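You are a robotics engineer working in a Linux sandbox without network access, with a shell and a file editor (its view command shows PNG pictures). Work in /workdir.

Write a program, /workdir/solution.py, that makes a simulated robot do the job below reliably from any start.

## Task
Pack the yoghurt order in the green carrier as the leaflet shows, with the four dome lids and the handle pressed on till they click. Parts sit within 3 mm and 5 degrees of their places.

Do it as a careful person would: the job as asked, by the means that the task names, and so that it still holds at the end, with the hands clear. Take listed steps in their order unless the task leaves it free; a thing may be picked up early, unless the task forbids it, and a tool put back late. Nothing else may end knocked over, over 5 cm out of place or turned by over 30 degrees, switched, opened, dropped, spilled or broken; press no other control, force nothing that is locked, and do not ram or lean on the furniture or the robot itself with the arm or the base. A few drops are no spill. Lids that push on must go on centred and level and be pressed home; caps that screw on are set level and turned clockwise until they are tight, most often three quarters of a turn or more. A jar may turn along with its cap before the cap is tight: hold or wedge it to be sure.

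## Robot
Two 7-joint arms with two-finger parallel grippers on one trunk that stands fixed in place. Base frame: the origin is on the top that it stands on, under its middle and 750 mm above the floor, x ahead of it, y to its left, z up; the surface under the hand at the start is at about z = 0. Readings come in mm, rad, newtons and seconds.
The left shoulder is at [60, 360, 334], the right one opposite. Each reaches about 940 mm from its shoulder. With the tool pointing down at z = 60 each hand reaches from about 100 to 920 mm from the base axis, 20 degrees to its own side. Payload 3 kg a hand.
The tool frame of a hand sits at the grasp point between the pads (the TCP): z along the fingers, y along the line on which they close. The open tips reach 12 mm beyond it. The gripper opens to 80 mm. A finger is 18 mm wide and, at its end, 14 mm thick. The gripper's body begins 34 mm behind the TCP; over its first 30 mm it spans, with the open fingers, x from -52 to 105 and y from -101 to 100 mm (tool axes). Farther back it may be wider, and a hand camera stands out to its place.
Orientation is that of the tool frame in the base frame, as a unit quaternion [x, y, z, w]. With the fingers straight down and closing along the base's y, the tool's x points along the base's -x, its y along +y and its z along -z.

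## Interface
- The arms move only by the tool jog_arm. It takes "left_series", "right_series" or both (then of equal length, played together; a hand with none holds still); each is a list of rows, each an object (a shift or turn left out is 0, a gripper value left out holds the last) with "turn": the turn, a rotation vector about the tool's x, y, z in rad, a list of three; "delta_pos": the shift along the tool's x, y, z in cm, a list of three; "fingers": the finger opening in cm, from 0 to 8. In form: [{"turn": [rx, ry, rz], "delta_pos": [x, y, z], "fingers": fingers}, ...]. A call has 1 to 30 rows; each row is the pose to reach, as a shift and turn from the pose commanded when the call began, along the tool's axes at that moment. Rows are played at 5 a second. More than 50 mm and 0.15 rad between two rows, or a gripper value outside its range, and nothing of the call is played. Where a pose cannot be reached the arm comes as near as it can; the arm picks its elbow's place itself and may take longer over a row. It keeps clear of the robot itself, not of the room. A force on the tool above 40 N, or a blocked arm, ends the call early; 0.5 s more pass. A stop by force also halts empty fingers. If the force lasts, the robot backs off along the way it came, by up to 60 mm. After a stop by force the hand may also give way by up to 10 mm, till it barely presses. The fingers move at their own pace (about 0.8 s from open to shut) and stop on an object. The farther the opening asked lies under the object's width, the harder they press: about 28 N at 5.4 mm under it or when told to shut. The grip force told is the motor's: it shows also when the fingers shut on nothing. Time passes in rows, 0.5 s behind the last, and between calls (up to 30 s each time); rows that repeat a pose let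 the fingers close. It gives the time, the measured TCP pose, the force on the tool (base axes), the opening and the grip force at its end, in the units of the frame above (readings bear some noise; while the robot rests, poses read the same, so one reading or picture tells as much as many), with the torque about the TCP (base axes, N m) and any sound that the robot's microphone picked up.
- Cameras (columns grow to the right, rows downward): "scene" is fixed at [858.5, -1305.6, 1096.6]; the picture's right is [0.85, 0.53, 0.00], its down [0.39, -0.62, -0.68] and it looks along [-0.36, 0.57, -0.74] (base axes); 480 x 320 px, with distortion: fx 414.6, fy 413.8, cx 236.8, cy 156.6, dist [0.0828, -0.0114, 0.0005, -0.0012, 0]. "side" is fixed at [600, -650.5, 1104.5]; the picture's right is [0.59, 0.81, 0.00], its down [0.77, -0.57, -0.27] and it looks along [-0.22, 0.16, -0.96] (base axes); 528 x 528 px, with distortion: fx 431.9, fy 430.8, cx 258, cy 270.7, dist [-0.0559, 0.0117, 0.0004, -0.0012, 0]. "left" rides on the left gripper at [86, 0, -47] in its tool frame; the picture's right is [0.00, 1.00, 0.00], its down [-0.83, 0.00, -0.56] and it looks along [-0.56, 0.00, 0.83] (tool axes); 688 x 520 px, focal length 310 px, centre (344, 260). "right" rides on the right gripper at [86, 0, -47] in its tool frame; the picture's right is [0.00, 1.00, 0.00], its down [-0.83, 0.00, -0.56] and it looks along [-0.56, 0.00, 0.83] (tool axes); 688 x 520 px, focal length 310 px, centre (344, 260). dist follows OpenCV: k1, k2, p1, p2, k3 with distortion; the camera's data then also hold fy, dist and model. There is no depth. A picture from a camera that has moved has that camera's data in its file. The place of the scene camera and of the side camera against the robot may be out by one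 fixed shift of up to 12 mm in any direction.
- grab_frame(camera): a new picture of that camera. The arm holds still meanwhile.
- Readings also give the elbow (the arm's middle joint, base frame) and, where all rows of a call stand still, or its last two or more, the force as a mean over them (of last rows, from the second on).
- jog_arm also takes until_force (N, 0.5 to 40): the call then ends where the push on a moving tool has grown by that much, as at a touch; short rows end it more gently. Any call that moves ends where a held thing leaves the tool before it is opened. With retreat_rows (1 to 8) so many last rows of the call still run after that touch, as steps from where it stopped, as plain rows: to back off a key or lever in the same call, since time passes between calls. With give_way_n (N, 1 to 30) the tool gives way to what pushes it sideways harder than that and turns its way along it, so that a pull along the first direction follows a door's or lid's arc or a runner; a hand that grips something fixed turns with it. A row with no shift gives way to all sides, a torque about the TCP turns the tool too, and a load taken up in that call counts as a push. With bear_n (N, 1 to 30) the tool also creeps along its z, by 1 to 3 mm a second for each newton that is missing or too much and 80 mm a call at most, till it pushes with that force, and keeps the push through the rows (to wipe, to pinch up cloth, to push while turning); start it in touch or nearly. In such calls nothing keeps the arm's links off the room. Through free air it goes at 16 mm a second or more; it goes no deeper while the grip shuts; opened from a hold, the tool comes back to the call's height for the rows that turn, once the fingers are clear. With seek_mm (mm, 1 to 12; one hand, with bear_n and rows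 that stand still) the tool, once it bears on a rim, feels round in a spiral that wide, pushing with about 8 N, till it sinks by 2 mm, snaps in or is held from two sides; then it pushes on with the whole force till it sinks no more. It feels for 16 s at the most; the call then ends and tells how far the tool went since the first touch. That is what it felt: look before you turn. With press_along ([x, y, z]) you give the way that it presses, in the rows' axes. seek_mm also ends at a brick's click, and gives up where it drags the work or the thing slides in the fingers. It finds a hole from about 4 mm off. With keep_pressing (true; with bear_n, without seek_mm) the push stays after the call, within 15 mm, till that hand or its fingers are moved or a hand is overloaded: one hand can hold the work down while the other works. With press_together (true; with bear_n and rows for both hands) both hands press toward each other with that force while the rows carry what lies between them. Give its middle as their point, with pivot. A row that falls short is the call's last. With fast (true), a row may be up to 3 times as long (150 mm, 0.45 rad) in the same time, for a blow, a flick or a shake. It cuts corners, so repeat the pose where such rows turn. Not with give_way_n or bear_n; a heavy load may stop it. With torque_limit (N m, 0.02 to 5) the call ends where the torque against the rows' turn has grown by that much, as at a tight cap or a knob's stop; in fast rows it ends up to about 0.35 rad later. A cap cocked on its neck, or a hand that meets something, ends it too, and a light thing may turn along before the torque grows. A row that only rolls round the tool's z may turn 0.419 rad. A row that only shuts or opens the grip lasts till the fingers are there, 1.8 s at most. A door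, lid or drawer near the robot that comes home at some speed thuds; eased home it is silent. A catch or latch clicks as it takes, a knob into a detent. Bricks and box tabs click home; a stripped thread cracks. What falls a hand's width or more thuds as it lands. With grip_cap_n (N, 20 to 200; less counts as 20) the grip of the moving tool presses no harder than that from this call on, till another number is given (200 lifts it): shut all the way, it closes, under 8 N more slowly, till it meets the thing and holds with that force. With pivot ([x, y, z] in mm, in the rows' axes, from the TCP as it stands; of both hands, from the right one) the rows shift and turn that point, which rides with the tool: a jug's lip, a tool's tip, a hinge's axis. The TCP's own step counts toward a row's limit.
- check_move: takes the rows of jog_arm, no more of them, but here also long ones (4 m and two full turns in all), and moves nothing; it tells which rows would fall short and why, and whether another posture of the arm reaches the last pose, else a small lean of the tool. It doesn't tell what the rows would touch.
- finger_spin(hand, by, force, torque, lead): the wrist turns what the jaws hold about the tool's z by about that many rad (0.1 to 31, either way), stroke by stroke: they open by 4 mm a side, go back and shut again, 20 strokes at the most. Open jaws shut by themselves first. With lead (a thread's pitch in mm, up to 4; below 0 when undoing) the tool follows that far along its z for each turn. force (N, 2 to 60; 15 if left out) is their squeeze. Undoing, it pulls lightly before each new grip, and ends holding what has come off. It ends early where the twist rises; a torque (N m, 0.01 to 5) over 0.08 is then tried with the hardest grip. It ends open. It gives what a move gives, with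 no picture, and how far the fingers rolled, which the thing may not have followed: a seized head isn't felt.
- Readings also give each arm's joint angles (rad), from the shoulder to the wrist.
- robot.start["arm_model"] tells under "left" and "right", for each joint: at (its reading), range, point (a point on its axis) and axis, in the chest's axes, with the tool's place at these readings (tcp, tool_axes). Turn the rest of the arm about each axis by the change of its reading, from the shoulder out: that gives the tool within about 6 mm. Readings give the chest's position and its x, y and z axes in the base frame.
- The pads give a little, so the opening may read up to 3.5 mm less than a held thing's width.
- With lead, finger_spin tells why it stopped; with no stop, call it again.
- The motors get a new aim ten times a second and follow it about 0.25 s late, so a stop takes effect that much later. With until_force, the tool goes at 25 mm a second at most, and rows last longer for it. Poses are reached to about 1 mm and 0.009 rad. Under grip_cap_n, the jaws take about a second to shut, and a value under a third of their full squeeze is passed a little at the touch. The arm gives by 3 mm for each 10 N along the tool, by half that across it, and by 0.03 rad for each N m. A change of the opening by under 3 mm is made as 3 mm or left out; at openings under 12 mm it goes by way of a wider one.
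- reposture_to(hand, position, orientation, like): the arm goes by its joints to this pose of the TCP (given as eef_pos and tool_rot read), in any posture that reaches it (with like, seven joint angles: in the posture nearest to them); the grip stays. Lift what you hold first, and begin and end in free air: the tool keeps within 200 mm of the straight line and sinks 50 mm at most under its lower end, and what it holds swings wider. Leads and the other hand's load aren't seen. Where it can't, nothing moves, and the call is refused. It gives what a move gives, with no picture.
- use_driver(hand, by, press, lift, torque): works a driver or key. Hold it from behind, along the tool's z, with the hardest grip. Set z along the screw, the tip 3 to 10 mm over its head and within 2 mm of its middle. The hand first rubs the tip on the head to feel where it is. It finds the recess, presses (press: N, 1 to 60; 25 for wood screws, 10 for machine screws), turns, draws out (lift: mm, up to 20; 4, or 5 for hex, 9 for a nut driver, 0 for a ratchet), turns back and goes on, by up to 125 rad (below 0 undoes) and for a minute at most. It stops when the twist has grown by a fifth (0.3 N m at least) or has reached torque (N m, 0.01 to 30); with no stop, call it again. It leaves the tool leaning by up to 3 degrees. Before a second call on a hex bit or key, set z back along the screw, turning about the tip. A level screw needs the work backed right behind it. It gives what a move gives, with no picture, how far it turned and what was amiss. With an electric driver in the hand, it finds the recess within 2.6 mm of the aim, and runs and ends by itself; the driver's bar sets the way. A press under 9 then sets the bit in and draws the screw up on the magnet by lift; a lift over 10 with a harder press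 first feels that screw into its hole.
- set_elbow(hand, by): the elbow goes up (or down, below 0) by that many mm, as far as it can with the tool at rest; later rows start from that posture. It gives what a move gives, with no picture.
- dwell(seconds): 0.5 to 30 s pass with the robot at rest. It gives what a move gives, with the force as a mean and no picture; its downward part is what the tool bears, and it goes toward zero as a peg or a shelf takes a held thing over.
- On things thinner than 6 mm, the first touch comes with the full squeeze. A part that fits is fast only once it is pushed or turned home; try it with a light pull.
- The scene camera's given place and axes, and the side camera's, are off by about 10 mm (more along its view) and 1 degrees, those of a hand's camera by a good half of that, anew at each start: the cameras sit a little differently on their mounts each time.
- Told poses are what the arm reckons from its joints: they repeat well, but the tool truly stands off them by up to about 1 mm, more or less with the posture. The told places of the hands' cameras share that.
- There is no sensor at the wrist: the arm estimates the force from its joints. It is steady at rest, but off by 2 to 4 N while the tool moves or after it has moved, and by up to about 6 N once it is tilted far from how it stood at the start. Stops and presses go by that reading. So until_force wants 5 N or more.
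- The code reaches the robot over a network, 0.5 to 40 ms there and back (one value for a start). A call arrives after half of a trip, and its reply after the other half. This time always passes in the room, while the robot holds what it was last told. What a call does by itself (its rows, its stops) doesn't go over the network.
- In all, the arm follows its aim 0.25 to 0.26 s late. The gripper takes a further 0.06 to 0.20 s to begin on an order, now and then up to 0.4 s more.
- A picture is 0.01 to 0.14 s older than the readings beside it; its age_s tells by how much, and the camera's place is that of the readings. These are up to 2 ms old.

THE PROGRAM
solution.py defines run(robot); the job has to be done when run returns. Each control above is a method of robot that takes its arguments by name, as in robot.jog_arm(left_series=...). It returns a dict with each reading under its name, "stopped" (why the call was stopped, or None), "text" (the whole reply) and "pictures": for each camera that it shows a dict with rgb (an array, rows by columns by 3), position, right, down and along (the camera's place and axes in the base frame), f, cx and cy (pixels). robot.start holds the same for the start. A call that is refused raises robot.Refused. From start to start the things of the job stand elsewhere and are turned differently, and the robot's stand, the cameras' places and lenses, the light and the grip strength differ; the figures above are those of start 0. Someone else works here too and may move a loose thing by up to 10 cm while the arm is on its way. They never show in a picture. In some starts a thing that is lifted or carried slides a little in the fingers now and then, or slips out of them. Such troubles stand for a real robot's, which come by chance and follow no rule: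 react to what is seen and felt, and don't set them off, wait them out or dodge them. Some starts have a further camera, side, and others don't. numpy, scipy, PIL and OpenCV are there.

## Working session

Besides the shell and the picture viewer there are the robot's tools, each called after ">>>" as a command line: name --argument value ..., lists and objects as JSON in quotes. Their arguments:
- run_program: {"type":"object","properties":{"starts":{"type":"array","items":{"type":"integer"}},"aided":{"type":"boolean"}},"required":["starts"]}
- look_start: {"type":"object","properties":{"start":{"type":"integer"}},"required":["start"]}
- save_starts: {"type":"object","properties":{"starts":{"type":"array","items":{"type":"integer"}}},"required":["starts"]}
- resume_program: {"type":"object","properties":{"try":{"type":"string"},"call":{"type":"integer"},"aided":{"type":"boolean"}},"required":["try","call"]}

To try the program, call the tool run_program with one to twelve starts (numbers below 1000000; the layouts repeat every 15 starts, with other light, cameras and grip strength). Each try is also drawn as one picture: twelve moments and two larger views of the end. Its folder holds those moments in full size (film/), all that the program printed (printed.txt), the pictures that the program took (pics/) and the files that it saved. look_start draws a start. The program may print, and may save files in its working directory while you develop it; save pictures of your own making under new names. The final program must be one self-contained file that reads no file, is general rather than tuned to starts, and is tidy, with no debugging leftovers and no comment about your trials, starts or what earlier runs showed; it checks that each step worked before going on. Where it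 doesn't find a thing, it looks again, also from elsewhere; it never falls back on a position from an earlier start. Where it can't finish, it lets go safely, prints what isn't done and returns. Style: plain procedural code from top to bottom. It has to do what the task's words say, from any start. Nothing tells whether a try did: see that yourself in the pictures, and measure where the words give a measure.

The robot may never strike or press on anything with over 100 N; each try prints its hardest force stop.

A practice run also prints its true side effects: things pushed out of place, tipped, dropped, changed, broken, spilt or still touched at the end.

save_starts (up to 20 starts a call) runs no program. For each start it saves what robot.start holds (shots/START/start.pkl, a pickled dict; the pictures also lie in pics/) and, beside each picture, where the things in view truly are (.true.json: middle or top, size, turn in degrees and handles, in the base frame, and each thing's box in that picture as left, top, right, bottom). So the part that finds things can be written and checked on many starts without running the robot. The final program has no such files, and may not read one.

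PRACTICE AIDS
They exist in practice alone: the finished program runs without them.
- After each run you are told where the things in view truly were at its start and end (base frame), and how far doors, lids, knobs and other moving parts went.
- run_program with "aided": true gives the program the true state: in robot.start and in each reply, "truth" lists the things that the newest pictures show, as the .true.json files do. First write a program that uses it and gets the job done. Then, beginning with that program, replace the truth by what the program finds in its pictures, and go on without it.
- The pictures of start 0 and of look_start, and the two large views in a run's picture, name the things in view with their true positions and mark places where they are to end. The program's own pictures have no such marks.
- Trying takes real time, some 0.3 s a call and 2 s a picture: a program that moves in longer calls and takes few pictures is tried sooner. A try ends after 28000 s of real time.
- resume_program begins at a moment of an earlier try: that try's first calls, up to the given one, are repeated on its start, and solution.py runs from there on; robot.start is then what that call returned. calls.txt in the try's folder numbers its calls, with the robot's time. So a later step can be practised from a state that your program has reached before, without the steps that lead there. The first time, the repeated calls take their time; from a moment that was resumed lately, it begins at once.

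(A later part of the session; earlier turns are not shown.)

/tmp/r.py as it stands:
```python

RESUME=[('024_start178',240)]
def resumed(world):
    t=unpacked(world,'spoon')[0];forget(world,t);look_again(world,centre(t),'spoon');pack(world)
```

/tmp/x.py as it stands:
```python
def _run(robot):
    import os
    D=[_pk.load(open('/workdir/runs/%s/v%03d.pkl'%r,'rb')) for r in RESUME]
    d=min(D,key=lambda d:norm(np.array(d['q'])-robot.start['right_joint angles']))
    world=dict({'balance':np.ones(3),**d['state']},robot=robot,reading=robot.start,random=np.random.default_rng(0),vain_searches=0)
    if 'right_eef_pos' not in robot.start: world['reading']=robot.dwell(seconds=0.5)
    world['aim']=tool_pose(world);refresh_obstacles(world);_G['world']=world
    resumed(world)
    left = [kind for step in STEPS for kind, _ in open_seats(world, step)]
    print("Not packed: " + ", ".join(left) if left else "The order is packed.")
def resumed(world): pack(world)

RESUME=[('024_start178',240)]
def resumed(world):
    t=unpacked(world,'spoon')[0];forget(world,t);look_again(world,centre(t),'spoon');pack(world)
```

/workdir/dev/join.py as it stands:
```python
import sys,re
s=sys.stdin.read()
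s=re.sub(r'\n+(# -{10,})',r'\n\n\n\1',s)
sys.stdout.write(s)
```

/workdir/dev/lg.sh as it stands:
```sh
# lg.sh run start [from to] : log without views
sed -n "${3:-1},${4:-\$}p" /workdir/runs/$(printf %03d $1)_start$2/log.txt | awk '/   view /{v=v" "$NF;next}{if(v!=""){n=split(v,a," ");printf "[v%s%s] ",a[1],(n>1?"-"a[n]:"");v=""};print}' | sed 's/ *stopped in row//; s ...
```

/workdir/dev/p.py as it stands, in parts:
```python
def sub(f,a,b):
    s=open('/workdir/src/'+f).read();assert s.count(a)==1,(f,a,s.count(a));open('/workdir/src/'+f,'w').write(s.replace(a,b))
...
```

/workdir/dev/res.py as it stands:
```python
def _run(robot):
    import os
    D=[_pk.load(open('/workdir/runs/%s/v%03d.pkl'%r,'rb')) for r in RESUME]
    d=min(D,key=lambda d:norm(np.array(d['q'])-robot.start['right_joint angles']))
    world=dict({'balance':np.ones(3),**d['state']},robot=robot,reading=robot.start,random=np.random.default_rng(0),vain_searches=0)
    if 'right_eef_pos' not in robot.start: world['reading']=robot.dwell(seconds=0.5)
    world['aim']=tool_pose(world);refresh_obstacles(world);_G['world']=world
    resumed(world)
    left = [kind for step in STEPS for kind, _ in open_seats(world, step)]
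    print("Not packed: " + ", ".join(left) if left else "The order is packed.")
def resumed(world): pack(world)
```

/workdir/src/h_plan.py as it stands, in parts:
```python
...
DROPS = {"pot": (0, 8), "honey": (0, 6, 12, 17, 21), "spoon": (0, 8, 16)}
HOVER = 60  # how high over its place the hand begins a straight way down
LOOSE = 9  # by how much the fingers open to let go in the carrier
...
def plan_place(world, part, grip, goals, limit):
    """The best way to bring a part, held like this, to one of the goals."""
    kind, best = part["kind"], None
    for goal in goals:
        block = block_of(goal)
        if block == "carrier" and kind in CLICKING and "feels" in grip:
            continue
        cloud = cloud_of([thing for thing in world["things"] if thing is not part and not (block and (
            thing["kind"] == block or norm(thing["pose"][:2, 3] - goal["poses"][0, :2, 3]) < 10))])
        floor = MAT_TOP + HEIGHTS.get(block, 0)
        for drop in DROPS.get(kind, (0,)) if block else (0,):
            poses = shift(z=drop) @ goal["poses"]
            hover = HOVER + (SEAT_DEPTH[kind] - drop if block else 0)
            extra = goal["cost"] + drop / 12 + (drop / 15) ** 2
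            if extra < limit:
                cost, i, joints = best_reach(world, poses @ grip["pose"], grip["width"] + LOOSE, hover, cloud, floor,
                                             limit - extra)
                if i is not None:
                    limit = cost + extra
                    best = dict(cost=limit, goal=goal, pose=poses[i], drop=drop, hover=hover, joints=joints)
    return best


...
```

```bash
cd /workdir; r=$(ls -d runs/*_start178 | tail -1 | cut -c6-8); W=200 sh dev/lg.sh $(expr $r + 0) 178 | grep -v "carrier 0\|in hand\|rack 0" | head -40; grep -h REFUSED runs/02[6789]*/log.txt | cut -c1-300 | head
```

```text
[v3-4] 1160.1 c10 cands spoon [(0.69, 381, -289, 10, 90), (0.69, 381, -289, 10, 90), (0.69, 381, -289, 10, 90), (0.69, 381, -289, 10, 90), (0.69, 381, -289, 10, 90)]
1160.1 c10 no plan spoon
1174.9 c16 no plan spoon
1180.4 c18 drag [381. -289.1 11.2] [45. 77.9 0. ]
1185.6 c20 ! 9 FORCE None [4. -0.3 -8.5] 
1186.5 c21 bearing [381.1 -289.4 25.2] [-2.5, 1.0, 8.9]
1198.7 c29 PLAN spoon (-101, -55) [423.9 -215.2 11.9] 90.00 cost 14.45 lean -50.00 w 23 feels drop 8 True
[v11] 1202.2 c32 see 0.75 173 [-0.2 -0.2 0. ] 90.00 err [-0.3 -0.5 2.9] tilt 90
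[v12] 1203.9 c34 see 0.69 173 [-0.2 0.3 0. ] 90.00 err [-0.5 -0.2 2.9] tilt 90
1208.4 c36 ! 10 FORCE None [2.7 -0. -3.2] 
1208.4 c36 felt -6.82 [-2.0, 0.7, 1.5]
1209.8 c37 gripped 22.70 20.50
1211.5 c38 lifted 22.70 20.50
[v13] 1211.5 c39 held 0.41 0.67 133 [-0.1 0.2 0. ] [0.3 2.4 1.2] 22.70 20.50 err [-0.7 -0.5 2.7] tilt 90 
1211.5 c39 bring ((4.6), 16, array([-0.3, 0.3, -0. , 2.2, -0.3, 1.6, -3.4]))
[v14] 1219.7 c43 held 0.30 0.51 134 [-4.7 -0.3 3.9] [0.4 -4. 0.1] 22.70 20.20 err [-3.4 -0.1 1.2] tilt 3 SLID
[v15] 1223.0 c45 held 0.48 0.53 133 [1.4 0. -1.7] [0.1 2.8 0.1] 22.70 20.30 err [-1.2 -0.5 1.1] tilt 1 
1225.7 c47 ! 5 FORCE None [-8.5 0.1 -7.7] 
1225.7 c47 inserted 11.47 [-1.5, 1.5, 0.0] 22.40
[v16] 1226.6 c49 held 0.25 0.53 132 [1.1 -0.2 -3.9] [0.3 3.5 -0. ] 22.40 19.30 err [0.3 -0. 1.3] tilt 2 
1229.8 c51 SLIP spoon [388.4 -557.5 111.6] 11.90
1229.8 c51 ! 8 (right hand): the held thing left the tool None [-0.3 -0. -0.4] 
1229.8 c51 inserted 0.49 [-1.5, 2.6, 0.3] 11.90
[v17] 1231.1 c53 LOST 0.00 8.30 [388. -557.5 133.3]
1280.3 c90 no plan spoon
1335.2 c124 no plan spoon
```

```bash
cd /workdir; python3 - <<'E'
exec(open('/workdir/dev/p.py').read())
sub('h_plan.py','''        for drop in DROPS.get(kind, (0,)) if block else (0,):
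''','''        for drop in (PINCH_DROPS if "feels" in grip else DROPS).get(kind, (0,)) if block else (0,):
''')
sub('h_plan.py','''HOVER = 60 ''','''PINCH_DROPS = {"spoon": (20,)}  # any deeper, the slot may lever it out of the fingertips
HOVER = 60 ''')
E
cat dev/res.py /tmp/r.py > /tmp/x.py; sh dev/build.sh /tmp/x.py
```

```text
(no output)
```

>>> resume_program --try "024_start178" --call 705 --aided true

```text
start 178: the program ran to its end; ended at 1273 s after 74 calls; force stops 0; side effects: none; picture: runs/030_start178/film.png
truly, at the start (base frame, mm): pot carrier middle [318.0, -455.0, 25.0], turned 90.0 degrees; yoghurt pot middle [193.0, -735.0, 38.0], turned 68.0 degrees; granola tub middle [367.0, -255.0, 19.0], turned 90.0 degrees; birch spoon middle [267.0, -241.0, 62.0], turned 90.0 degrees; yoghurt pot middle [277.0, -852.0, 38.0], turned -96.0 degrees; berry tub middle [505.0, -326.0, 19.0], turned -86.0 degrees; birch spoon middle [267.0, -191.0, 62.0], turned 90.0 degrees; yoghurt pot middle [323.0, -655.0, 38.0], turned 90.0 degrees; granola tub middle [392.0, -6.0, 16.0], turned 41.0 degrees; birch spoon middle [267.0, -141.0, 62.0], turned 90.0 degrees; yoghurt pot middle [342.0, -744.0, 38.0], turned -150.0 degrees; berry tub middle [495.0, -46.0, 19.0], turned -51.0 degrees; birch spoon middle [267.0, -91.0, 62.0], turned 90.0 degrees; honey portion middle [461.0, -242.0, 31.0], turned 18.0 degrees; honey portion middle [312.0, 17.0, 17.0], turned -177.0 degrees; dome lid middle [469.0, -464.0, 20.0], turned -121.0 degrees
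truly, at the end (base frame, mm): pot carrier middle [318.0, -456.0, 25.0], turned 90.0 degrees; yoghurt pot middle [363.0, -410.0, 42.0], turned 115.0 degrees; granola tub middle [363.0, -410.0, 75.0], turned 45.0 degrees; birch spoon middle [374.0, -557.0, 64.0], turned -90.0 degrees; yoghurt pot middle [273.0, -500.0, 42.0], turned -56.0 degrees; berry tub middle [272.0, -411.0, 75.0], turned -96.0 degrees; birch spoon middle [373.0, -355.0, 64.0], turned 91.0 degrees; yoghurt pot middle [363.0, -501.0, 42.0], turned 102.0 degrees; granola tub middle [273.0, -500.0, 75.0], turned -22.0 degrees; birch spoon middle [263.0, -355.0, 64.0], turned 90.0 degrees; yoghurt pot middle [273.0, -411.0, 42.0], turned -140.0 degrees; berry tub middle [363.0, -501.0, 75.0], turned -162.0 degrees; birch spoon middle [264.0, -557.0, 64.0], turned 90.0 degrees; honey portion middle [317.0, -355.0, 43.0], turned -5.0 degrees; honey portion middle [319.0, -557.0, 43.0], turned -74.0 degrees; dome lid middle [273.0, -411.0, 80.0], turned -128.0 degrees
The order is packed.
t 1273 real 112 views 24 elbow 14
```

```bash
cd /workdir; r=$(ls -d runs/*_start178 | tail -1 | cut -c6-8); W=200 sh dev/lg.sh $(expr $r + 0) 178 | grep -v "carrier 0\|in hand\|rack 0" | sed -n '6,36p'; grep -h REFUSED runs/03*/log.txt | cut -c1-300 | head
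```

```text
1185.8 c21 bearing [380.8 -289.3 25.2] [-2.8, 2.6, 8.7]
1197.8 c29 gone spoon [425.2 -211.1 11.3] 0.19
[v11-12] 1202.5 c33 cands spoon [(0.71, 420, -223, 10, 90), (0.71, 420, -223, 10, 90), (0.71, 420, -223, 10, 90)]
1202.5 c33 PLAN spoon (-101, -55) [419.8 -223.3 10.2] 90.00 cost 22.62 lean 65.00 w 23 feels drop 20 True
[v13] 1213.9 c36 see 0.67 159 [0.2 -0.9 0.1] 90.00 err [-0.1 -1.1 1.3] tilt 90
[v14] 1215.7 c38 see 0.66 146 [0.1 -0.2 -0.3] 90.00 err [0.1 -1.3 1. ] tilt 90
1219.7 c40 ! 8 FORCE None [-2.5 0.1 -5.9] 
1219.7 c40 felt -4.66 [-1.6, -0.8, 2.2]
1221.0 c41 gripped 22.40 20.50
1222.8 c42 lifted 22.70 20.90
[v15] 1222.8 c43 held 0.27 0.31 106 [-0.5 -0.2 0.4] [0.2 -0.1 -0.2] 22.70 20.90 err [0.5 -1. -0.1] tilt 90 
1222.8 c43 bring ((5.1), 20, array([-0.3, 0.4, -0.1, 2. , -0.3, 1.8, -0.2]))
[v16] 1229.0 c47 held 0.46 0.47 106 [0.2 0. -0.2] [0.7 0. -0.3] 22.40 20.40 err [0.7 -0.5 1.6] tilt 0 
[v17] 1232.2 c49 held 0.44 0.45 106 [-0.2 0. 0. ] [0.6 -0. -0.1] 22.40 20.40 err [1.1 0.4 1.2] tilt 0 
1235.1 c51 inserted 0.18 [-2.8, 4.6, 1.5] 22.40
1239.5 c54 confirm 0.47 120 [0.2 -2.4 1.6] 3.08 err [0.7 0.2 1.2] tilt 2
1239.5 c54 PLAN handle (0, 0) [205.9 -165.4 81. ] 0.38 cost 7.38 lean 40.00 w 4 drop 0 True
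1244.3 c57 see 0.55 48 [0.7 0. -0. ] 1.15 
1246.1 c59 see 0.50 37 [0.1 0. -0. ] 1.23 
1250.3 c61 gripped 3.80 21.10
1252.2 c62 lifted 3.80 21.20
1252.2 c63 bring ((1.6), 0, array([-0.8, -0.4, 0.1, 2.8, 0.6, 1.3, 0.6]))
1263.9 c70 inserted 3.15 [-1.6, -1.4, 0.3] 3.80
1266.8 c71 ! 12 FORCE snap [7.4 0.6 -10.1] 
1266.8 c71 pressed 22 -1.55 [0.6, -1.6, -4.3] 3.80
```

```bash
cd /workdir; ls; wc -l src/*.py; cat dev/build.sh; cat dev/wrap.py; ls runs | tail -20
```

```text
__pycache__
data
dev
pics
runs
shots
solution.py
src
start0
truth_all.txt
   13 src/a_head.py
   64 src/b_geo.py
  188 src/c_arm.py
   87 src/d_move.py
  164 src/e_shape.py
  182 src/f_fit.py
  392 src/g_find.py
  252 src/h_plan.py
  174 src/i_see.py
  316 src/j_do.py
   37 src/k_job.py
 1869 total
cd /workdir
if [ "$1" = final ]; then cat src/[a-y]_*.py | grep -v '^ *trace(' | python3 dev/join.py > solution.py
else cat src/[a-y]_*.py dev/wrap.py $1 > solution.py; fi
python3 -m py_compile solution.py


# ======== dev wrapper
import pickle as _pk, time as _tm, traceback as _tb
_G = dict(world=None, n=0, f=None, minx=999, t0=_tm.time(), truth=[])
_NAME={'pot':'yoghurt pot','berry':'berry tub','granola':'granola tub','honey':'honey portion','lid':'dome lid','spoon':'birch spoon','carrier':'pot carrier'}
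np.set_printoptions(precision=1, suppress=True, linewidth=200)
def _fmt(a):
    if isinstance(a,(float,np.floating)): return '%.2f'%a
    return str(a).replace("np.float64","")
def trace(*a):
    w=_G['world']
    _G['f'].write('%6.1f c%d '%(w['reading']['t'] if w else 0,_G.get('calls',0))+' '.join(map(_fmt,a))+'\n');_G['f'].flush()
def turned(a,b,part):
    c=np.r_[0,0,HEIGHTS[part['kind']]/2,1]
    return (a@c-b@c)[:3],np.degrees(Rotation.from_matrix(a[:3,:3]@b[:3,:3].T).as_rotvec())
def truth(world,t):
    T=[a for a in _G['truth'] or [] if a['name']==_NAME.get(t['kind'])]
    if not T: return ''
    a=min(T,key=lambda a:norm(centre(t)-a['centre']));d=centre(t)-a['centre']
    return 'err %s tilt %s'%(d,a.get('tilt')) if norm(d)<25 else ''
_note=note
def note(world,reply):
    _G['world']=world;_G['calls']=_G.get('calls',0)+1
    want=world['aim'];ok=_note(world,reply)
    _G['minx']=min(_G['minx'],reply['right_elbow'][0])
    if 'left the tool' in str(reply['stopped']) or 'thud' in str(reply.get('heard')): trace('SLIP',world['held'] and world['held']['kind'],tool_pose(world)[:3,3],finger_gap(world))
    if not ok or reply.get('heard'): trace('   !',reply['stopped'] and reply['stopped'].replace('(right hand): the force on the tool changed by as much as was asked','FORCE').split('; the comm')[0][:90],reply.get('heard'),between(want,tool_pose(world))[0],np.array(reply['right_joint angles']) if not reply['stopped'] else '')
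    return ok
def grab(world):
    r=world['robot'].grab_frame(camera='right');_G['truth']=r.get('truth');_G['calls']=_G.get('calls',0)+1
    p=r['pictures']['right'];n=_G['n'];_G['n']+=1
    _pk.dump(dict(pic=dict(p,rgb=cv2.imencode('.png',p['rgb'])[1]),gap=finger_gap(world),truth=r.get('truth'),state={k:v for k,v in world.items() if k not in ('robot','reading','cloud','tree','random')},q=world['reading']['right_joint angles'],call=_G['calls']),open('v%03d.pkl'%n,'wb'))
    trace('   view',n)
    return p
_find_way=find_way
def find_way(world,goal,straight):
    way=_find_way(world,goal,straight)
    if way is None: trace('   NO WAY',np.array(world['reading']['right_joint angles']),goal)
    return way
_run=run
def run(robot):
    _G['f']=open('log.txt','w')
    try: _run(robot)
    except Exception:
        print(_tb.format_exc()[-900:]);trace(_tb.format_exc())
    print('t %.0f real %.0f views %d elbow %.0f'%(_G['world']['reading']['t'],_tm.time()-_G['t0'],_G['n'],_G['minx']))
023_start63
023_start67
024_start140
024_start141
024_start144
024_start148
024_start158
024_start160
024_start178
024_start180
024_start183
024_start187
024_start194
024_start196
025_start158
026_start194
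027_start144
028_start178
029_start178
030_start178
```

```bash
cd /workdir; cat src/a_head.py src/b_geo.py src/c_arm.py
```

```text
"""Packs the yoghurt order with the right arm, guided by the camera on its hand.

Lengths are in mm. A pose is a 4 x 4 matrix in the base frame. A part's own frame sits in the
middle of its foot with z up. All that is known of the robot and the table is kept in one
dict, `world`.
"""
from contextlib import suppress

import cv2
import numpy as np
from scipy.spatial import ConvexHull, cKDTree
from scipy.spatial.transform import Rotation

# ---------------------------------------------------------------- poses

X, Y, Z = 0, 1, 2


def shift(x=0.0, y=0.0, z=0.0):
    pose = np.zeros(np.broadcast(x, y, z).shape + (4, 4)) + np.eye(4)
    pose[..., X, 3], pose[..., Y, 3], pose[..., Z, 3] = x, y, z
    return pose


def turn(axis, angle):
    i, j = (axis + 1) % 3, (axis + 2) % 3
    pose = np.zeros(np.shape(angle) + (4, 4)) + np.eye(4)
    pose[..., i, i] = pose[..., j, j] = np.cos(angle)
    pose[..., j, i], pose[..., i, j] = np.sin(angle), -np.sin(angle)
    return pose


def stepped(pose, step, pivot=None):
    """The pose shifted by step[:3] and turned about a pivot by the rotation vector step[3:]."""
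    pivot = pose[:3, 3] if pivot is None else pivot
    move = shift(*(pivot + step[:3]))
    move[:3, :3] = Rotation.from_rotvec(step[3:]).as_matrix()
    return move @ shift(*-pivot) @ pose


def between(start, end):
    """The shift and rotation vector that lead from one pose to another, in the first's axes."""
    move = np.linalg.inv(start) @ end
    return move[:3, 3], Rotation.from_matrix(move[:3, :3]).as_rotvec()


def line_frame(start, end):
    """A frame at one point whose z points to another."""
    x, y, z = end - start
    return shift(*start) @ turn(Z, np.arctan2(y, x)) @ turn(Y, np.arctan2(np.hypot(x, y), z))


def carried(pose, points):
    return points @ np.swapaxes(pose[..., :3, :3], -1, -2) + pose[..., None, :3, 3]


def norm(vectors):
    return np.sqrt((vectors * vectors).sum(-1))


def tilt(pose):
    return np.degrees(np.arccos(np.clip(pose[..., Z, Z], -1, 1)))


def grid(*axes):
    return np.stack(np.meshgrid(*axes, indexing="ij"), -1).reshape(-1, len(axes))


def span(low, high, step):
    return np.linspace(low, high, int(np.ceil((high - low) / step)) + 1)


def pointing_down(yaw, lean):
    """Tool axes. At yaw 0 the camera is on the robot's side; a lean raises the camera's side."""
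    return turn(Z, np.radians(yaw)) @ turn(Y, np.pi + np.radians(lean))


# ---------------------------------------------------------------- the arm and its clearance

SHOULDER, LEFT_SHOULDER = np.array([[60.0, -360.0, 334.0], [60.0, 360.0, 334.0]])
JOINT_LOW = np.array([-2.862, -1.728, -2.862, 0.105, -2.862, -0.576, -3.648])
JOINT_HIGH = np.array([2.862, 1.728, 2.862, 3.037, 2.862, 3.124, 2.077])
LEFT_REST = np.array([0, -0.35, 0, 2.35, 0, np.pi - 2, 0])
WRIST_ROLLS = np.linspace(-3.5, 1.95, 130)
ELBOW_LEAST_X, ELBOW_LEAST_Z = -100.0, 440.0  # a wall stands behind the arm, and the leaflet beside it
SELF_MARGIN = 40  # the robot keeps this far from itself
CAMERA = np.array([[0, -0.827, -0.562, 85.8], [1, 0, 0, 0], [0, -0.562, 0.827, -47.4], [0, 0, 0, 1]])


def arm_frames(joints):
    """Frames of the upper arm, the elbow, the wrist and the tool."""
    q = np.moveaxis(joints, -1, 0)
    upper = shift(*SHOULDER) @ turn(Z, q[0]) @ turn(Y, q[1]) @ turn(Z, q[2])
    elbow = upper @ shift(82.5, 0, 316) @ turn(Y, q[3])
    wrist = elbow @ shift(-82.5, 0, 384) @ turn(Z, q[4]) @ turn(Y, q[5])
    return upper, elbow, wrist, wrist @ shift(-88, 0, 207) @ turn(Z, q[6])


def postures(tool):
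    """Joint angles that reach a tool pose, four for each wrist roll; NaN where there are none."""
    wrist = tool[..., None, :, :] @ turn(Z, -WRIST_ROLLS) @ shift(88, 0, -207)
    axes, reach = wrist[..., :3, :3], wrist[..., :3, 3] - SHOULDER
    seen = np.einsum("...ij,...i->...j", axes, reach)
    upper, fore = np.hypot(82.5, 316), np.hypot(82.5, 384)
    found = []
    with np.errstate(invalid="ignore", divide="ignore"):
        inner = np.arccos((upper ** 2 + fore ** 2 - norm(reach) ** 2) / (2 * upper * fore))
        q4 = np.pi + np.arctan(82.5 / 316) + np.arctan(82.5 / 384) - inner
        across = 82.5 * np.cos(q4) - 316 * np.sin(q4) - 82.5
        along = 82.5 * np.sin(q4) + 316 * np.cos(q4) + 384
        for side in (1, -1):
            swing = np.arccos(along / np.hypot(seen[..., X], seen[..., Z]))
            q6 = (np.arctan2(-seen[..., X], seen[..., Z]) + side * swing + 2) % (2 * np.pi) - 2
            ahead = np.cos(q6) * seen[..., X] + np.sin(q6) * seen[..., Z]
            q5 = -np.arctan2(seen[..., Y] / across, ahead / across)
            m = axes @ (turn(Y, -q6) @ turn(Z, -q5) @ turn(Y, -q4))[..., :3, :3]
            for s in (1, -1):
                q1 = np.arctan2(s * m[..., Y, Z], s * m[..., X, Z])
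                q3 = np.arctan2(s * m[..., Z, Y], -s * m[..., Z, X])
                q2 = s * np.arccos(m[..., Z, Z])
                found.append(np.stack([q1, q2, q3, q4, q5, q6, WRIST_ROLLS + 0 * q4], -1))
    return np.concatenate(found, -2)


def joint_room(joints):
    return np.nan_to_num(np.minimum(joints - JOINT_LOW, JOINT_HIGH - joints), nan=-1.0)


def arm_room(world, joints):
    """How far the arm's links stay from the wall, the table, the things and the robot itself."""
    upper, elbow, wrist, tool = arm_frames(joints)
    upper_end = (upper @ shift(z=316))[..., :3, 3]
    wall = np.minimum(upper_end[..., X], elbow[..., X, 3]) - ELBOW_LEAST_X
    moving = np.concatenate([
        carried(elbow, np.array([[-82.5, 0, 200], [-82.5, 0, 290]])),
        carried(wrist, np.array([[0, 0, 0], [-88, 0, -25], [-88, 0, 60.0]])),
        carried(tool, np.array([[0, 65, -68], [0, -65, -68], [85, 0, -72], [0, 0, -15.0]]))], -2)
    radii = np.array([62, 70, 62, 52, 55, 42, 42, 32, 35])
    posts = np.array([[60, -360, z] for z in (40, 110, 180, 260, 334)]
                     + [[0, 0, z] for z in range(40, 800, 60)], float)
    housing = carried(shift(*SHOULDER) @ turn(Z, joints[..., 0]), np.array([[0, 88, 0], [0, -88, 0.0]]))
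    links = np.concatenate([carried(upper, np.array([[0, 0, 90], [0, 0, 180.0]])), housing], -2)
    to_links = norm(moving[..., None, :] - links[..., None, :, :]) - 50
    to_links[..., :2, :2] = np.inf
    own = np.minimum(norm(moving[..., None, :] - posts).min(-1) - 76, to_links.min(-1))
    own -= SELF_MARGIN - 6 * min(world["doubt"], 3)
    things = world["tree"].query(moving[..., :5, :])[0] - radii[:5]
    table = moving[..., :5, Z] - radii[:5] - world["floor"]
    return np.minimum.reduce([wall + 10, upper_end[..., Z] - ELBOW_LEAST_Z + 10,
                              (own - radii).min(-1), things.min(-1), table.min(-1)])


def hand_boxes(gap):
    """The hand as boxes in the tool frame, each from its low to its high corner; fingers first."""
    g = gap / 2
    finger = np.array([[[-9, g, -7], [9, g + 14, 12]], [[-10, g + 2, -16], [10, g + 19, -7]],
                       [[-11, g + 6, -36], [11, g + 27, -16]]])
    body = np.array([[[-22, -96, -50], [22, 96, -34]], [[-29, -103, -105], [29, 103, -44]],
                     [[-53, -19, -105], [-28, 19, -44]], [[28, -24, -105], [106, 24, -46]]])
    return np.concatenate([finger, finger * [1, -1, 1], body])


def box_corners(boxes):
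    picks = grid([0, 1], [0, 1], [0, 1])
    return boxes[:, picks, [X, Y, Z]]


def hand_room(tools, boxes, cloud, floor):
    """For each tool pose, how far the boxes stay from the points of a cloud and from the floor."""
    middles, halves = boxes.mean(1), np.abs(boxes[:, 1] - boxes[:, 0]) / 2
    corners = box_corners(boxes).reshape(-1, 3)
    low, high = corners.min(0) - 30, corners.max(0) + 30
    room = []
    for tool in tools.reshape(-1, 4, 4):
        points = (cloud - tool[:3, 3]) @ tool[:3, :3]
        points = points[((points > low) & (points < high)).all(1)]
        beyond = np.abs(points[:, None] - middles) - halves
        gaps = norm(np.maximum(beyond, 0)) + np.minimum(beyond.max(-1), 0)
        room.append(min(gaps.min(initial=30), carried(tool, corners)[:, Z].min() - floor))
    return np.reshape(room, tools.shape[:-2])


def best_posture(world, tools, near):
    """A posture at the first tool pose from which the others can be reached, and its cost."""
    joints = postures(tools)
    room = joint_room(joints)
    margin = np.minimum(room[0].min(-1), room[:, :, 3:].min((0, 2)))
    usable = np.flatnonzero(margin > 0.05)
    if len(usable) == 0:
        return None, np.inf
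    joints, margin = joints[:, usable], margin[usable]
    clear = arm_room(world, joints).min(0)
    cost = (40 * np.maximum(0.25 - margin, 0) ** 2 / 0.25 + np.maximum(50 - clear, 0) / 20
            + 6 * (np.abs(joints[0, :, 4]) > 1.7) + sum(8 * (norm(joints[0] - other) < 0.5) for other in world["refused"])
            + np.abs(joints[0]) @ [0.1, 0, 0.35, 0, 0.9, 0, 0] + np.abs(joints[0] - near).sum(-1) / 10)
    cost[clear < 10] = np.inf
    return joints[0, np.argmin(cost)], cost.min()


def way_is_clear(world, start, end):
    """Whether the arm can go straight from one posture to another, the tool staying fairly level."""
    share = np.linspace(0, 1, int(np.abs(end - start).max() / 0.04) + 3)[:, None]
    joints = start + share * (end - start)
    tools = arm_frames(joints)[3]
    path = tools[:, :3, 3]
    leans = 180 - tilt(tools)
    if (norm(path - path[0] - share * (path[-1] - path[0])).max() > 130
            or path[:, Z].min() < min(path[0, Z], path[-1, Z]) - 35
            or leans.max() > max(leans[0], leans[-1], 40) + 10):
        return False
    arm = arm_room(world, joints)
    if arm.min() < min(arm[0], arm[-1], 20) - 5:
        return False
    hand = moving_room(world, tools, world["floor"])
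    ease = np.minimum(norm(path - path[0]) / 8 + hand[0], norm(path - path[-1]) / 8 + hand[-1]) - 3
    return (hand >= np.minimum(ease, 15)).all()


def find_way(world, goal, straight):
    """Postures to pass through to the goal posture, or None; the straight way only if that is allowed.

    Ways are grown from both ends till two of them meet.
    """
    start = np.array(world["reading"]["right_joint angles"])
    if straight and way_is_clear(world, start, goal):
        return [goal]
    trees = [[start]], [[goal]]
    for attempt in range(500):
        ends = [tree[world["random"].integers(len(tree))][-1] for tree in trees]
        via = random_posture(world, *ends, min(0.4 + attempt / 60, 1.5))
        if via is None:
            continue
        links = [next((way + [via] for way in sorted(tree, key=lambda way: norm(way[-1] - via) + len(way) / 3)[:3]
                       if way_is_clear(world, way[-1], via)), None) for tree in trees]
        if all(links):
            return shortened(world, links[0] + links[1][-2::-1], straight)
        for tree, link in zip(trees, links):
            tree += [link] if link else []
    return None


def shortened(world, way, straight):
    """The way after its start, without the postures that can be left out."""
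    for i in range(len(way) - 2, 0, -1):
        if (straight or len(way) > 3) and way_is_clear(world, way[i - 1], way[i + 1]):
            del way[i]
    return way[1:]


def random_posture(world, start, goal, spread):
    """A posture in free air somewhere above the way between two others, or None."""
    random = world["random"]
    middle = start + random.uniform(0, 1) * (goal - start)
    tool = arm_frames(middle)[3]
    tool[Z, 3] = np.clip(tool[Z, 3], arm_frames(np.array([start, goal]))[3][:, Z, 3].min(), 350)
    lift = [30, 0, 60, 0, 0, 0] + random.normal(0, [40, 40, 35, 0.12, 0.12, 0.25])
    tool = stepped(tool, spread * lift)
    joints = postures(tool)
    joints = joints[joint_room(joints).min(-1) > 0.06]
    joints = joints[arm_room(world, joints) > 20]
    if len(joints) == 0 or moving_room(world, tool, world["floor"]) < 20:
        return None
    return joints[np.argmin(norm(joints - middle))]
```

```bash
cd /workdir; cat src/d_move.py src/e_shape.py
```

```text
# ---------------------------------------------------------------- moving


def note(world, reply):
    """Keeps a reply's readings, and tells whether its move ran to the end."""
    world["reading"] = reply
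    world["clicks"] += "snap" in str(reply.get("heard", ""))
    shift_off, turn_off = between(world["aim"], tool_pose(world))
    arrived = not reply["stopped"] and norm(shift_off) < 2.5 and norm(turn_off) < 0.025
    sprung = not reply["stopped"] and norm(np.array(reply["right_contact_force"])) > 7
    if not arrived and not sprung:
        world["aim"] = tool_pose(world)
    return arrived


def tool_pose(world, hand="right"):
    pose = shift(*world["reading"][hand + "_eef_pos"])
    pose[:3, :3] = Rotation.from_quat(world["reading"][hand + "_tool_rot"]).as_matrix()
    return pose


def finger_gap(world):
    return world["reading"]["right_finger_gap"]


def straight_rows(start, end, step):
    move, spin = between(start, end)
    count = int(min(max(norm(move) / step, norm(spin) / 0.12), 29)) + 1
    return [{"delta_pos": list(move * i / count / 10), "turn": list(spin * i / count)}
            for i in range(1, count + 1)]


def glide(world, target, step=25, **options):
    """Moves the tool along a straight line, and tells whether it got there."""
    rows = straight_rows(world["aim"], target, step)
    world["aim"] = target
    return note(world, world["robot"].jog_arm(right_series=rows, **options))


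def set_fingers(world, gap, hand="right"):
    note(world, world["robot"].jog_arm(**{hand + "_series": [{"fingers": gap / 10}] * 2}, grip_cap_n=20))


def reposture(world, hand, tool, joints):
    return world["robot"].reposture_to(hand=hand, position=list(tool[:3, 3]), like=list(joints),
                                       orientation=list(Rotation.from_matrix(tool[:3, :3]).as_quat()))


def swing(world, joints):
    """Moves the arm by its joints, and tells whether it got there. The robot may refuse the way."""
    tool = arm_frames(joints)[3]
    reply = reposture(world, "right", tool, joints)
    world["aim"] = tool
    return note(world, reply)


def travel(world, goal):
    """Takes the arm through free air to a posture, and tells whether it got there."""
    for straight in (True, False, False):
        way = find_way(world, goal, straight)
        try:
            return way is not None and all(swing(world, joints) for joints in way)
        except world["robot"].Refused:
            trace("   REFUSED", _tb.format_exc().split("Refused")[-1].strip()[:260], np.array(world["reading"]["right_joint angles"]), way)
            continue
    world["refused"].append(goal)
    return False


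def glide_left(world, target, step=40, **options):
    """Moves the left tool along a straight line, and tells whether it got there."""
    note(world, world["robot"].jog_arm(left_series=straight_rows(tool_pose(world, "left"), target, step), **options))
    shift_off, turn_off = between(tool_pose(world, "left"), target)
    trace("left", shift_off, turn_off * 57, np.array(world["reading"]["left_joint angles"]))
    return norm(shift_off) < 4 and norm(turn_off) < 0.05


def park_left_arm(world):
    """Takes the left hand up and away to its own side, and tells whether it is out of the way."""
    rest = shift(*(LEFT_SHOULDER - SHOULDER)) @ arm_frames(LEFT_REST)[3]
    glide_left(world, shift(z=350 - tool_pose(world, "left")[Z, 3]) @ tool_pose(world, "left"))
    glide_left(world, rest)
    with suppress(world["robot"].Refused):
        note(world, reposture(world, "left", rest, LEFT_REST))
    return tool_pose(world, "left")[Y, 3] > 250


# ---------------------------------------------------------------- shapes of the things

MAT_TOP = 8.0

# Round parts: the outline as (radius, height) from foot to top, and the circles that show as edges.
PROFILES = {
    "pot": [(21, 0), (27, 57), (29, 57), (29, 60)],
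    "berry": [(23.5, 0), (23.5, 7), (28.5, 7), (28.5, 9), (25, 9), (25, 21.6)],
    "lid": [(31.4, 0), (31.4, 6.5), (28.5, 8.4), (26.5, 23.2)],
    "honey": [(17, 0), (17, 35), (16.4, 35), (16.4, 45)],
}
RINGS = {
    "pot": [(20.7, 0.6), (24.7, 34), (26.6, 53), (29, 57), (28.9, 59.3), (26.1, 60)],
    "berry": [(28.5, 7), (28.5, 9.2), (25.3, 9.3), (24.9, 21.6)],
    "lid": [(31.2, 0.3), (31.4, 6.4), (28.5, 8.4), (26.5, 23.3)],
    "honey": [(17, 0.9), (16.8, 35.8), (16.6, 43.8), (14.1, 45)],
}
PROFILES["granola"], RINGS["granola"] = PROFILES["berry"], RINGS["berry"]

# Flat parts stand in their x-z plane: their thickness, and the right half of their outline from the foot up.
PLATES = {
    "spoon": (2.0, [(4, 0), (4.8, 2), (4.25, 60), (5.2, 64.5), (9, 70.5), (11, 76), (12, 83), (11.3, 89.5),
                    (8.5, 95), (3.5, 99.5)]),
    "handle": (4.0, [(30, 0), (30, 26), (50, 26), (50, 130), (40, 140)]),
}
HANDLE_HOLE = [(36, 122), (36, 100)]

# Blocks: length, width, height, and their openings as (x, y, radius) or (x, y, half length, half width).
POT_POCKETS = [(45 * i, 45 * j) for i in (1, -1) for j in (1, -1)]
HONEY_POCKETS = [(101, 0), (-101, 0)]
SPOON_SLOTS = [(101 * i, 55 * j) for i in (1, -1) for j in (1, -1)]
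RACK_SLOTS = {"spoon": [(x, -30) for x in (-75, -25, 25, 75)], "handle": [(0, 30)]}
BLOCKS = {
    "carrier": (250, 170, 34, [(*p, 25.1) for p in POT_POCKETS] + [(*p, 17.7) for p in HONEY_POCKETS]
                + [(*p, 5.3, 1.7) for p in SPOON_SLOTS] + [(0, 0, 30.4, 2.25)]),
    "rack": (200, 96, 30, []),
}
CHAMFER = 1.6

# The leaflet is on a wedge that faces along its x. Its frame is in the middle of the lower edge.
LEAFLET_SLOPE, LEAFLET_WIDTH, LEAFLET_HEIGHT = np.radians(60), 420, 280
LEAFLET_LINES = (-210, -200, -67, 67, 200, 210)  # its sides, and the lines between its pictures


def centre(thing):
    return (thing["pose"] @ [0, 0, HEIGHTS[thing["kind"]] / 2, 1])[:3]


def circle(x, y, z, radius, count):
    """Points on a level circle, and its direction at each."""
    a = np.arange(count) * 2 * np.pi / count
    return (np.c_[x + radius * np.cos(a), y + radius * np.sin(a), z + 0 * a], np.c_[-np.sin(a), np.cos(a), 0 * a])


def line(start, end, step):
    count = max(round(norm(end - start) / step), 1)
    share = (np.arange(count)[:, None] + 0.5) / count
    return start + share * (end - start), (end - start) / norm(end - start) + 0 * share


def joined(pieces):
    return tuple(np.concatenate(column) for column in zip(*pieces))


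def polygon(corners, step):
    return joined([line(a, b, step) for a, b in zip(corners, np.roll(corners, -1, 0))])


def rectangle(x, y, z, a, b, step):
    return polygon(np.array([[x + a, y + b, z], [x - a, y + b, z], [x - a, y - b, z], [x + a, y - b, z]], float), step)


def mirrored(half):
    """The corners of a flat part's outline, from its right half."""
    return np.insert(np.vstack([half, np.multiply(half[::-1], [-1, 1])]).astype(float), Y, 0, 1)


def edges(kind, eye):
    """Points on the edges that show from an eye, and the edges' directions; all in the thing's frame."""
    if kind == "leaflet":
        top = LEAFLET_HEIGHT * np.array([-1 / np.tan(LEAFLET_SLOPE), 0, 1])
        return joined([line(0.1 * top + [0, y, 0], 0.7 * top + [0, y, 0], 8) for y in LEAFLET_LINES])
    if kind in BLOCKS:
        length, width, top, openings = BLOCKS[kind]
        return joined([rectangle(0, 0, top, length / 2, width / 2, 8)] + [
            circle(x, y, top - CHAMFER, size[0], 24) if len(size) == 1 else rectangle(x, y, top - CHAMFER, *size, 5)
            for x, y, *size in openings])
    points, ways = plate_edges(kind, eye) if kind in PLATES else round_edges(kind, eye)
    shown = faces_eye(kind, points, eye) | (kind == "lid")
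    return points[shown], ways[shown]


def plate_edges(kind, eye):
    """The outlines of both faces; seen edge-on, also the ends of the strip that shows."""
    thickness, half = PLATES[kind]
    loop, face = mirrored(half), np.array([0, thickness / 2, 0])
    if kind == "spoon":
        points, ways = joined([line(a, b, 4 if abs(a - b)[Z] > 20 else 1.5) for a, b in zip(loop, np.roll(loop, -1, 0))])
    else:
        points, ways = joined([polygon(loop, 6), polygon(mirrored(HANDLE_HOLE), 6)])
    pieces = [(points + face, ways), (points - face, ways)]
    if abs(eye[Y]) < 0.2 * norm(eye):
        facing = np.cross(np.roll(loop, -1, 0) - loop, eye - loop)[:, Y] > 0
        pieces += [line(end - 0.7 * face, end + 0.7 * face, 0.4) for end in loop[facing != np.roll(facing, 1)]]
    return joined(pieces)


def round_edges(kind, eye):
    """The circles, and the sides as they show against the background."""
    pieces = [circle(0, 0, z, r, 36) for r, z in RINGS[kind]]
    profile = PROFILES[kind]
    for (r0, z0), (r1, z1) in zip(profile, profile[1:]):
        reach = r0 + (r1 - r0) / max(z1 - z0, 1e-6) * (eye[Z] - z0)
        if z1 - z0 > 5 and abs(reach) < norm(eye[:2]):
            for a in np.arctan2(eye[Y], eye[X]) + np.arccos(reach / norm(eye[:2])) * np.array([1, -1]):
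                out = np.array([np.cos(a), np.sin(a), 0])
                pieces.append(line(r0 * out + [0, 0, z0], r1 * out + [0, 0, z1], 3.5))
    return joined(pieces)


def faces_eye(kind, points, eye):
    """Which points of a part its own body does not hide. A face that is seen at a graze counts as hidden."""
    steps = np.array([0.7, 1.5, 3, 6, 10, 15, 21, 28, 36, 46, 58, 80])[:, None]
    probes = points + steps[..., None] * (eye - points) / norm(eye - points)[:, None]
    thickness, half = PLATES.get(kind) or (0, PROFILES[kind])
    radii, levels = np.transpose(half)
    solid = np.interp(probes[..., Z], levels, radii, left=0, right=0)
    if thickness:
        return ((np.abs(probes[..., X]) > solid - 0.2) | (np.abs(probes[..., Y]) > thickness / 2 + steps / 16)).all(0)
    return (norm(probes[..., :2]) > solid - 0.5).all(0)


def surface(kind):
    """Points all over a thing's surface, in its frame."""
    if kind == "leaflet":
        points = grid(span(0, 1, 0.1), span(-0.5, 0.5, 0.025), span(0, 1, 0.04))
        back, side, level = points[(points[:, X] == 0) | (np.abs(points[:, Y]) == 0.5)].T
        depth = LEAFLET_HEIGHT / np.tan(LEAFLET_SLOPE)
        return np.c_[-depth * (level + back * (1 - level)), LEAFLET_WIDTH * side, LEAFLET_HEIGHT * level]
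    if kind in BLOCKS:
        length, width, top, _ = BLOCKS[kind]
        return np.vstack([grid(span(-length / 2, length / 2, 11), span(-width / 2, width / 2, 11), [top])]
                         + [rectangle(0, 0, z, length / 2, width / 2, 8)[0] for z in span(0, top, 12)])
    if kind in PLATES:
        thickness, half = PLATES[kind]
        return np.vstack([polygon(mirrored(half) * [share, 1, 1] + [0, y, 0], 6)[0] for y in (thickness / 2, -thickness / 2)
                          for share in span(0, 1, 12 / np.max(half, 0)[0])[1:]])
    radii, levels = np.transpose(PROFILES[kind])
    bands = [(np.interp(z, levels, radii), z) for z in span(0, levels[-1], 11)[1:-1]]
    tops = [(r, levels[-1]) for r in span(0, radii[-1], 11)[:-1]]
    return np.vstack([circle(0, 0, z, r, int(r) + 2)[0] for r, z in PROFILES[kind] + bands + tops])


def hull_planes(points):
    return np.unique(ConvexHull(points).equations.round(3), axis=0)


KINDS = [*PROFILES, *PLATES, *BLOCKS, "leaflet"]
SURFACES = {kind: surface(kind) for kind in KINDS}
HEIGHTS = {kind: SURFACES[kind][:, Z].max() for kind in KINDS}
HULLS = {kind: hull_planes(np.vstack([circle(0, 0, z, r + 0.5, 12)[0] for r, z in PROFILES[kind]])
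                           if kind in PROFILES else SURFACES[kind]) for kind in KINDS}
```

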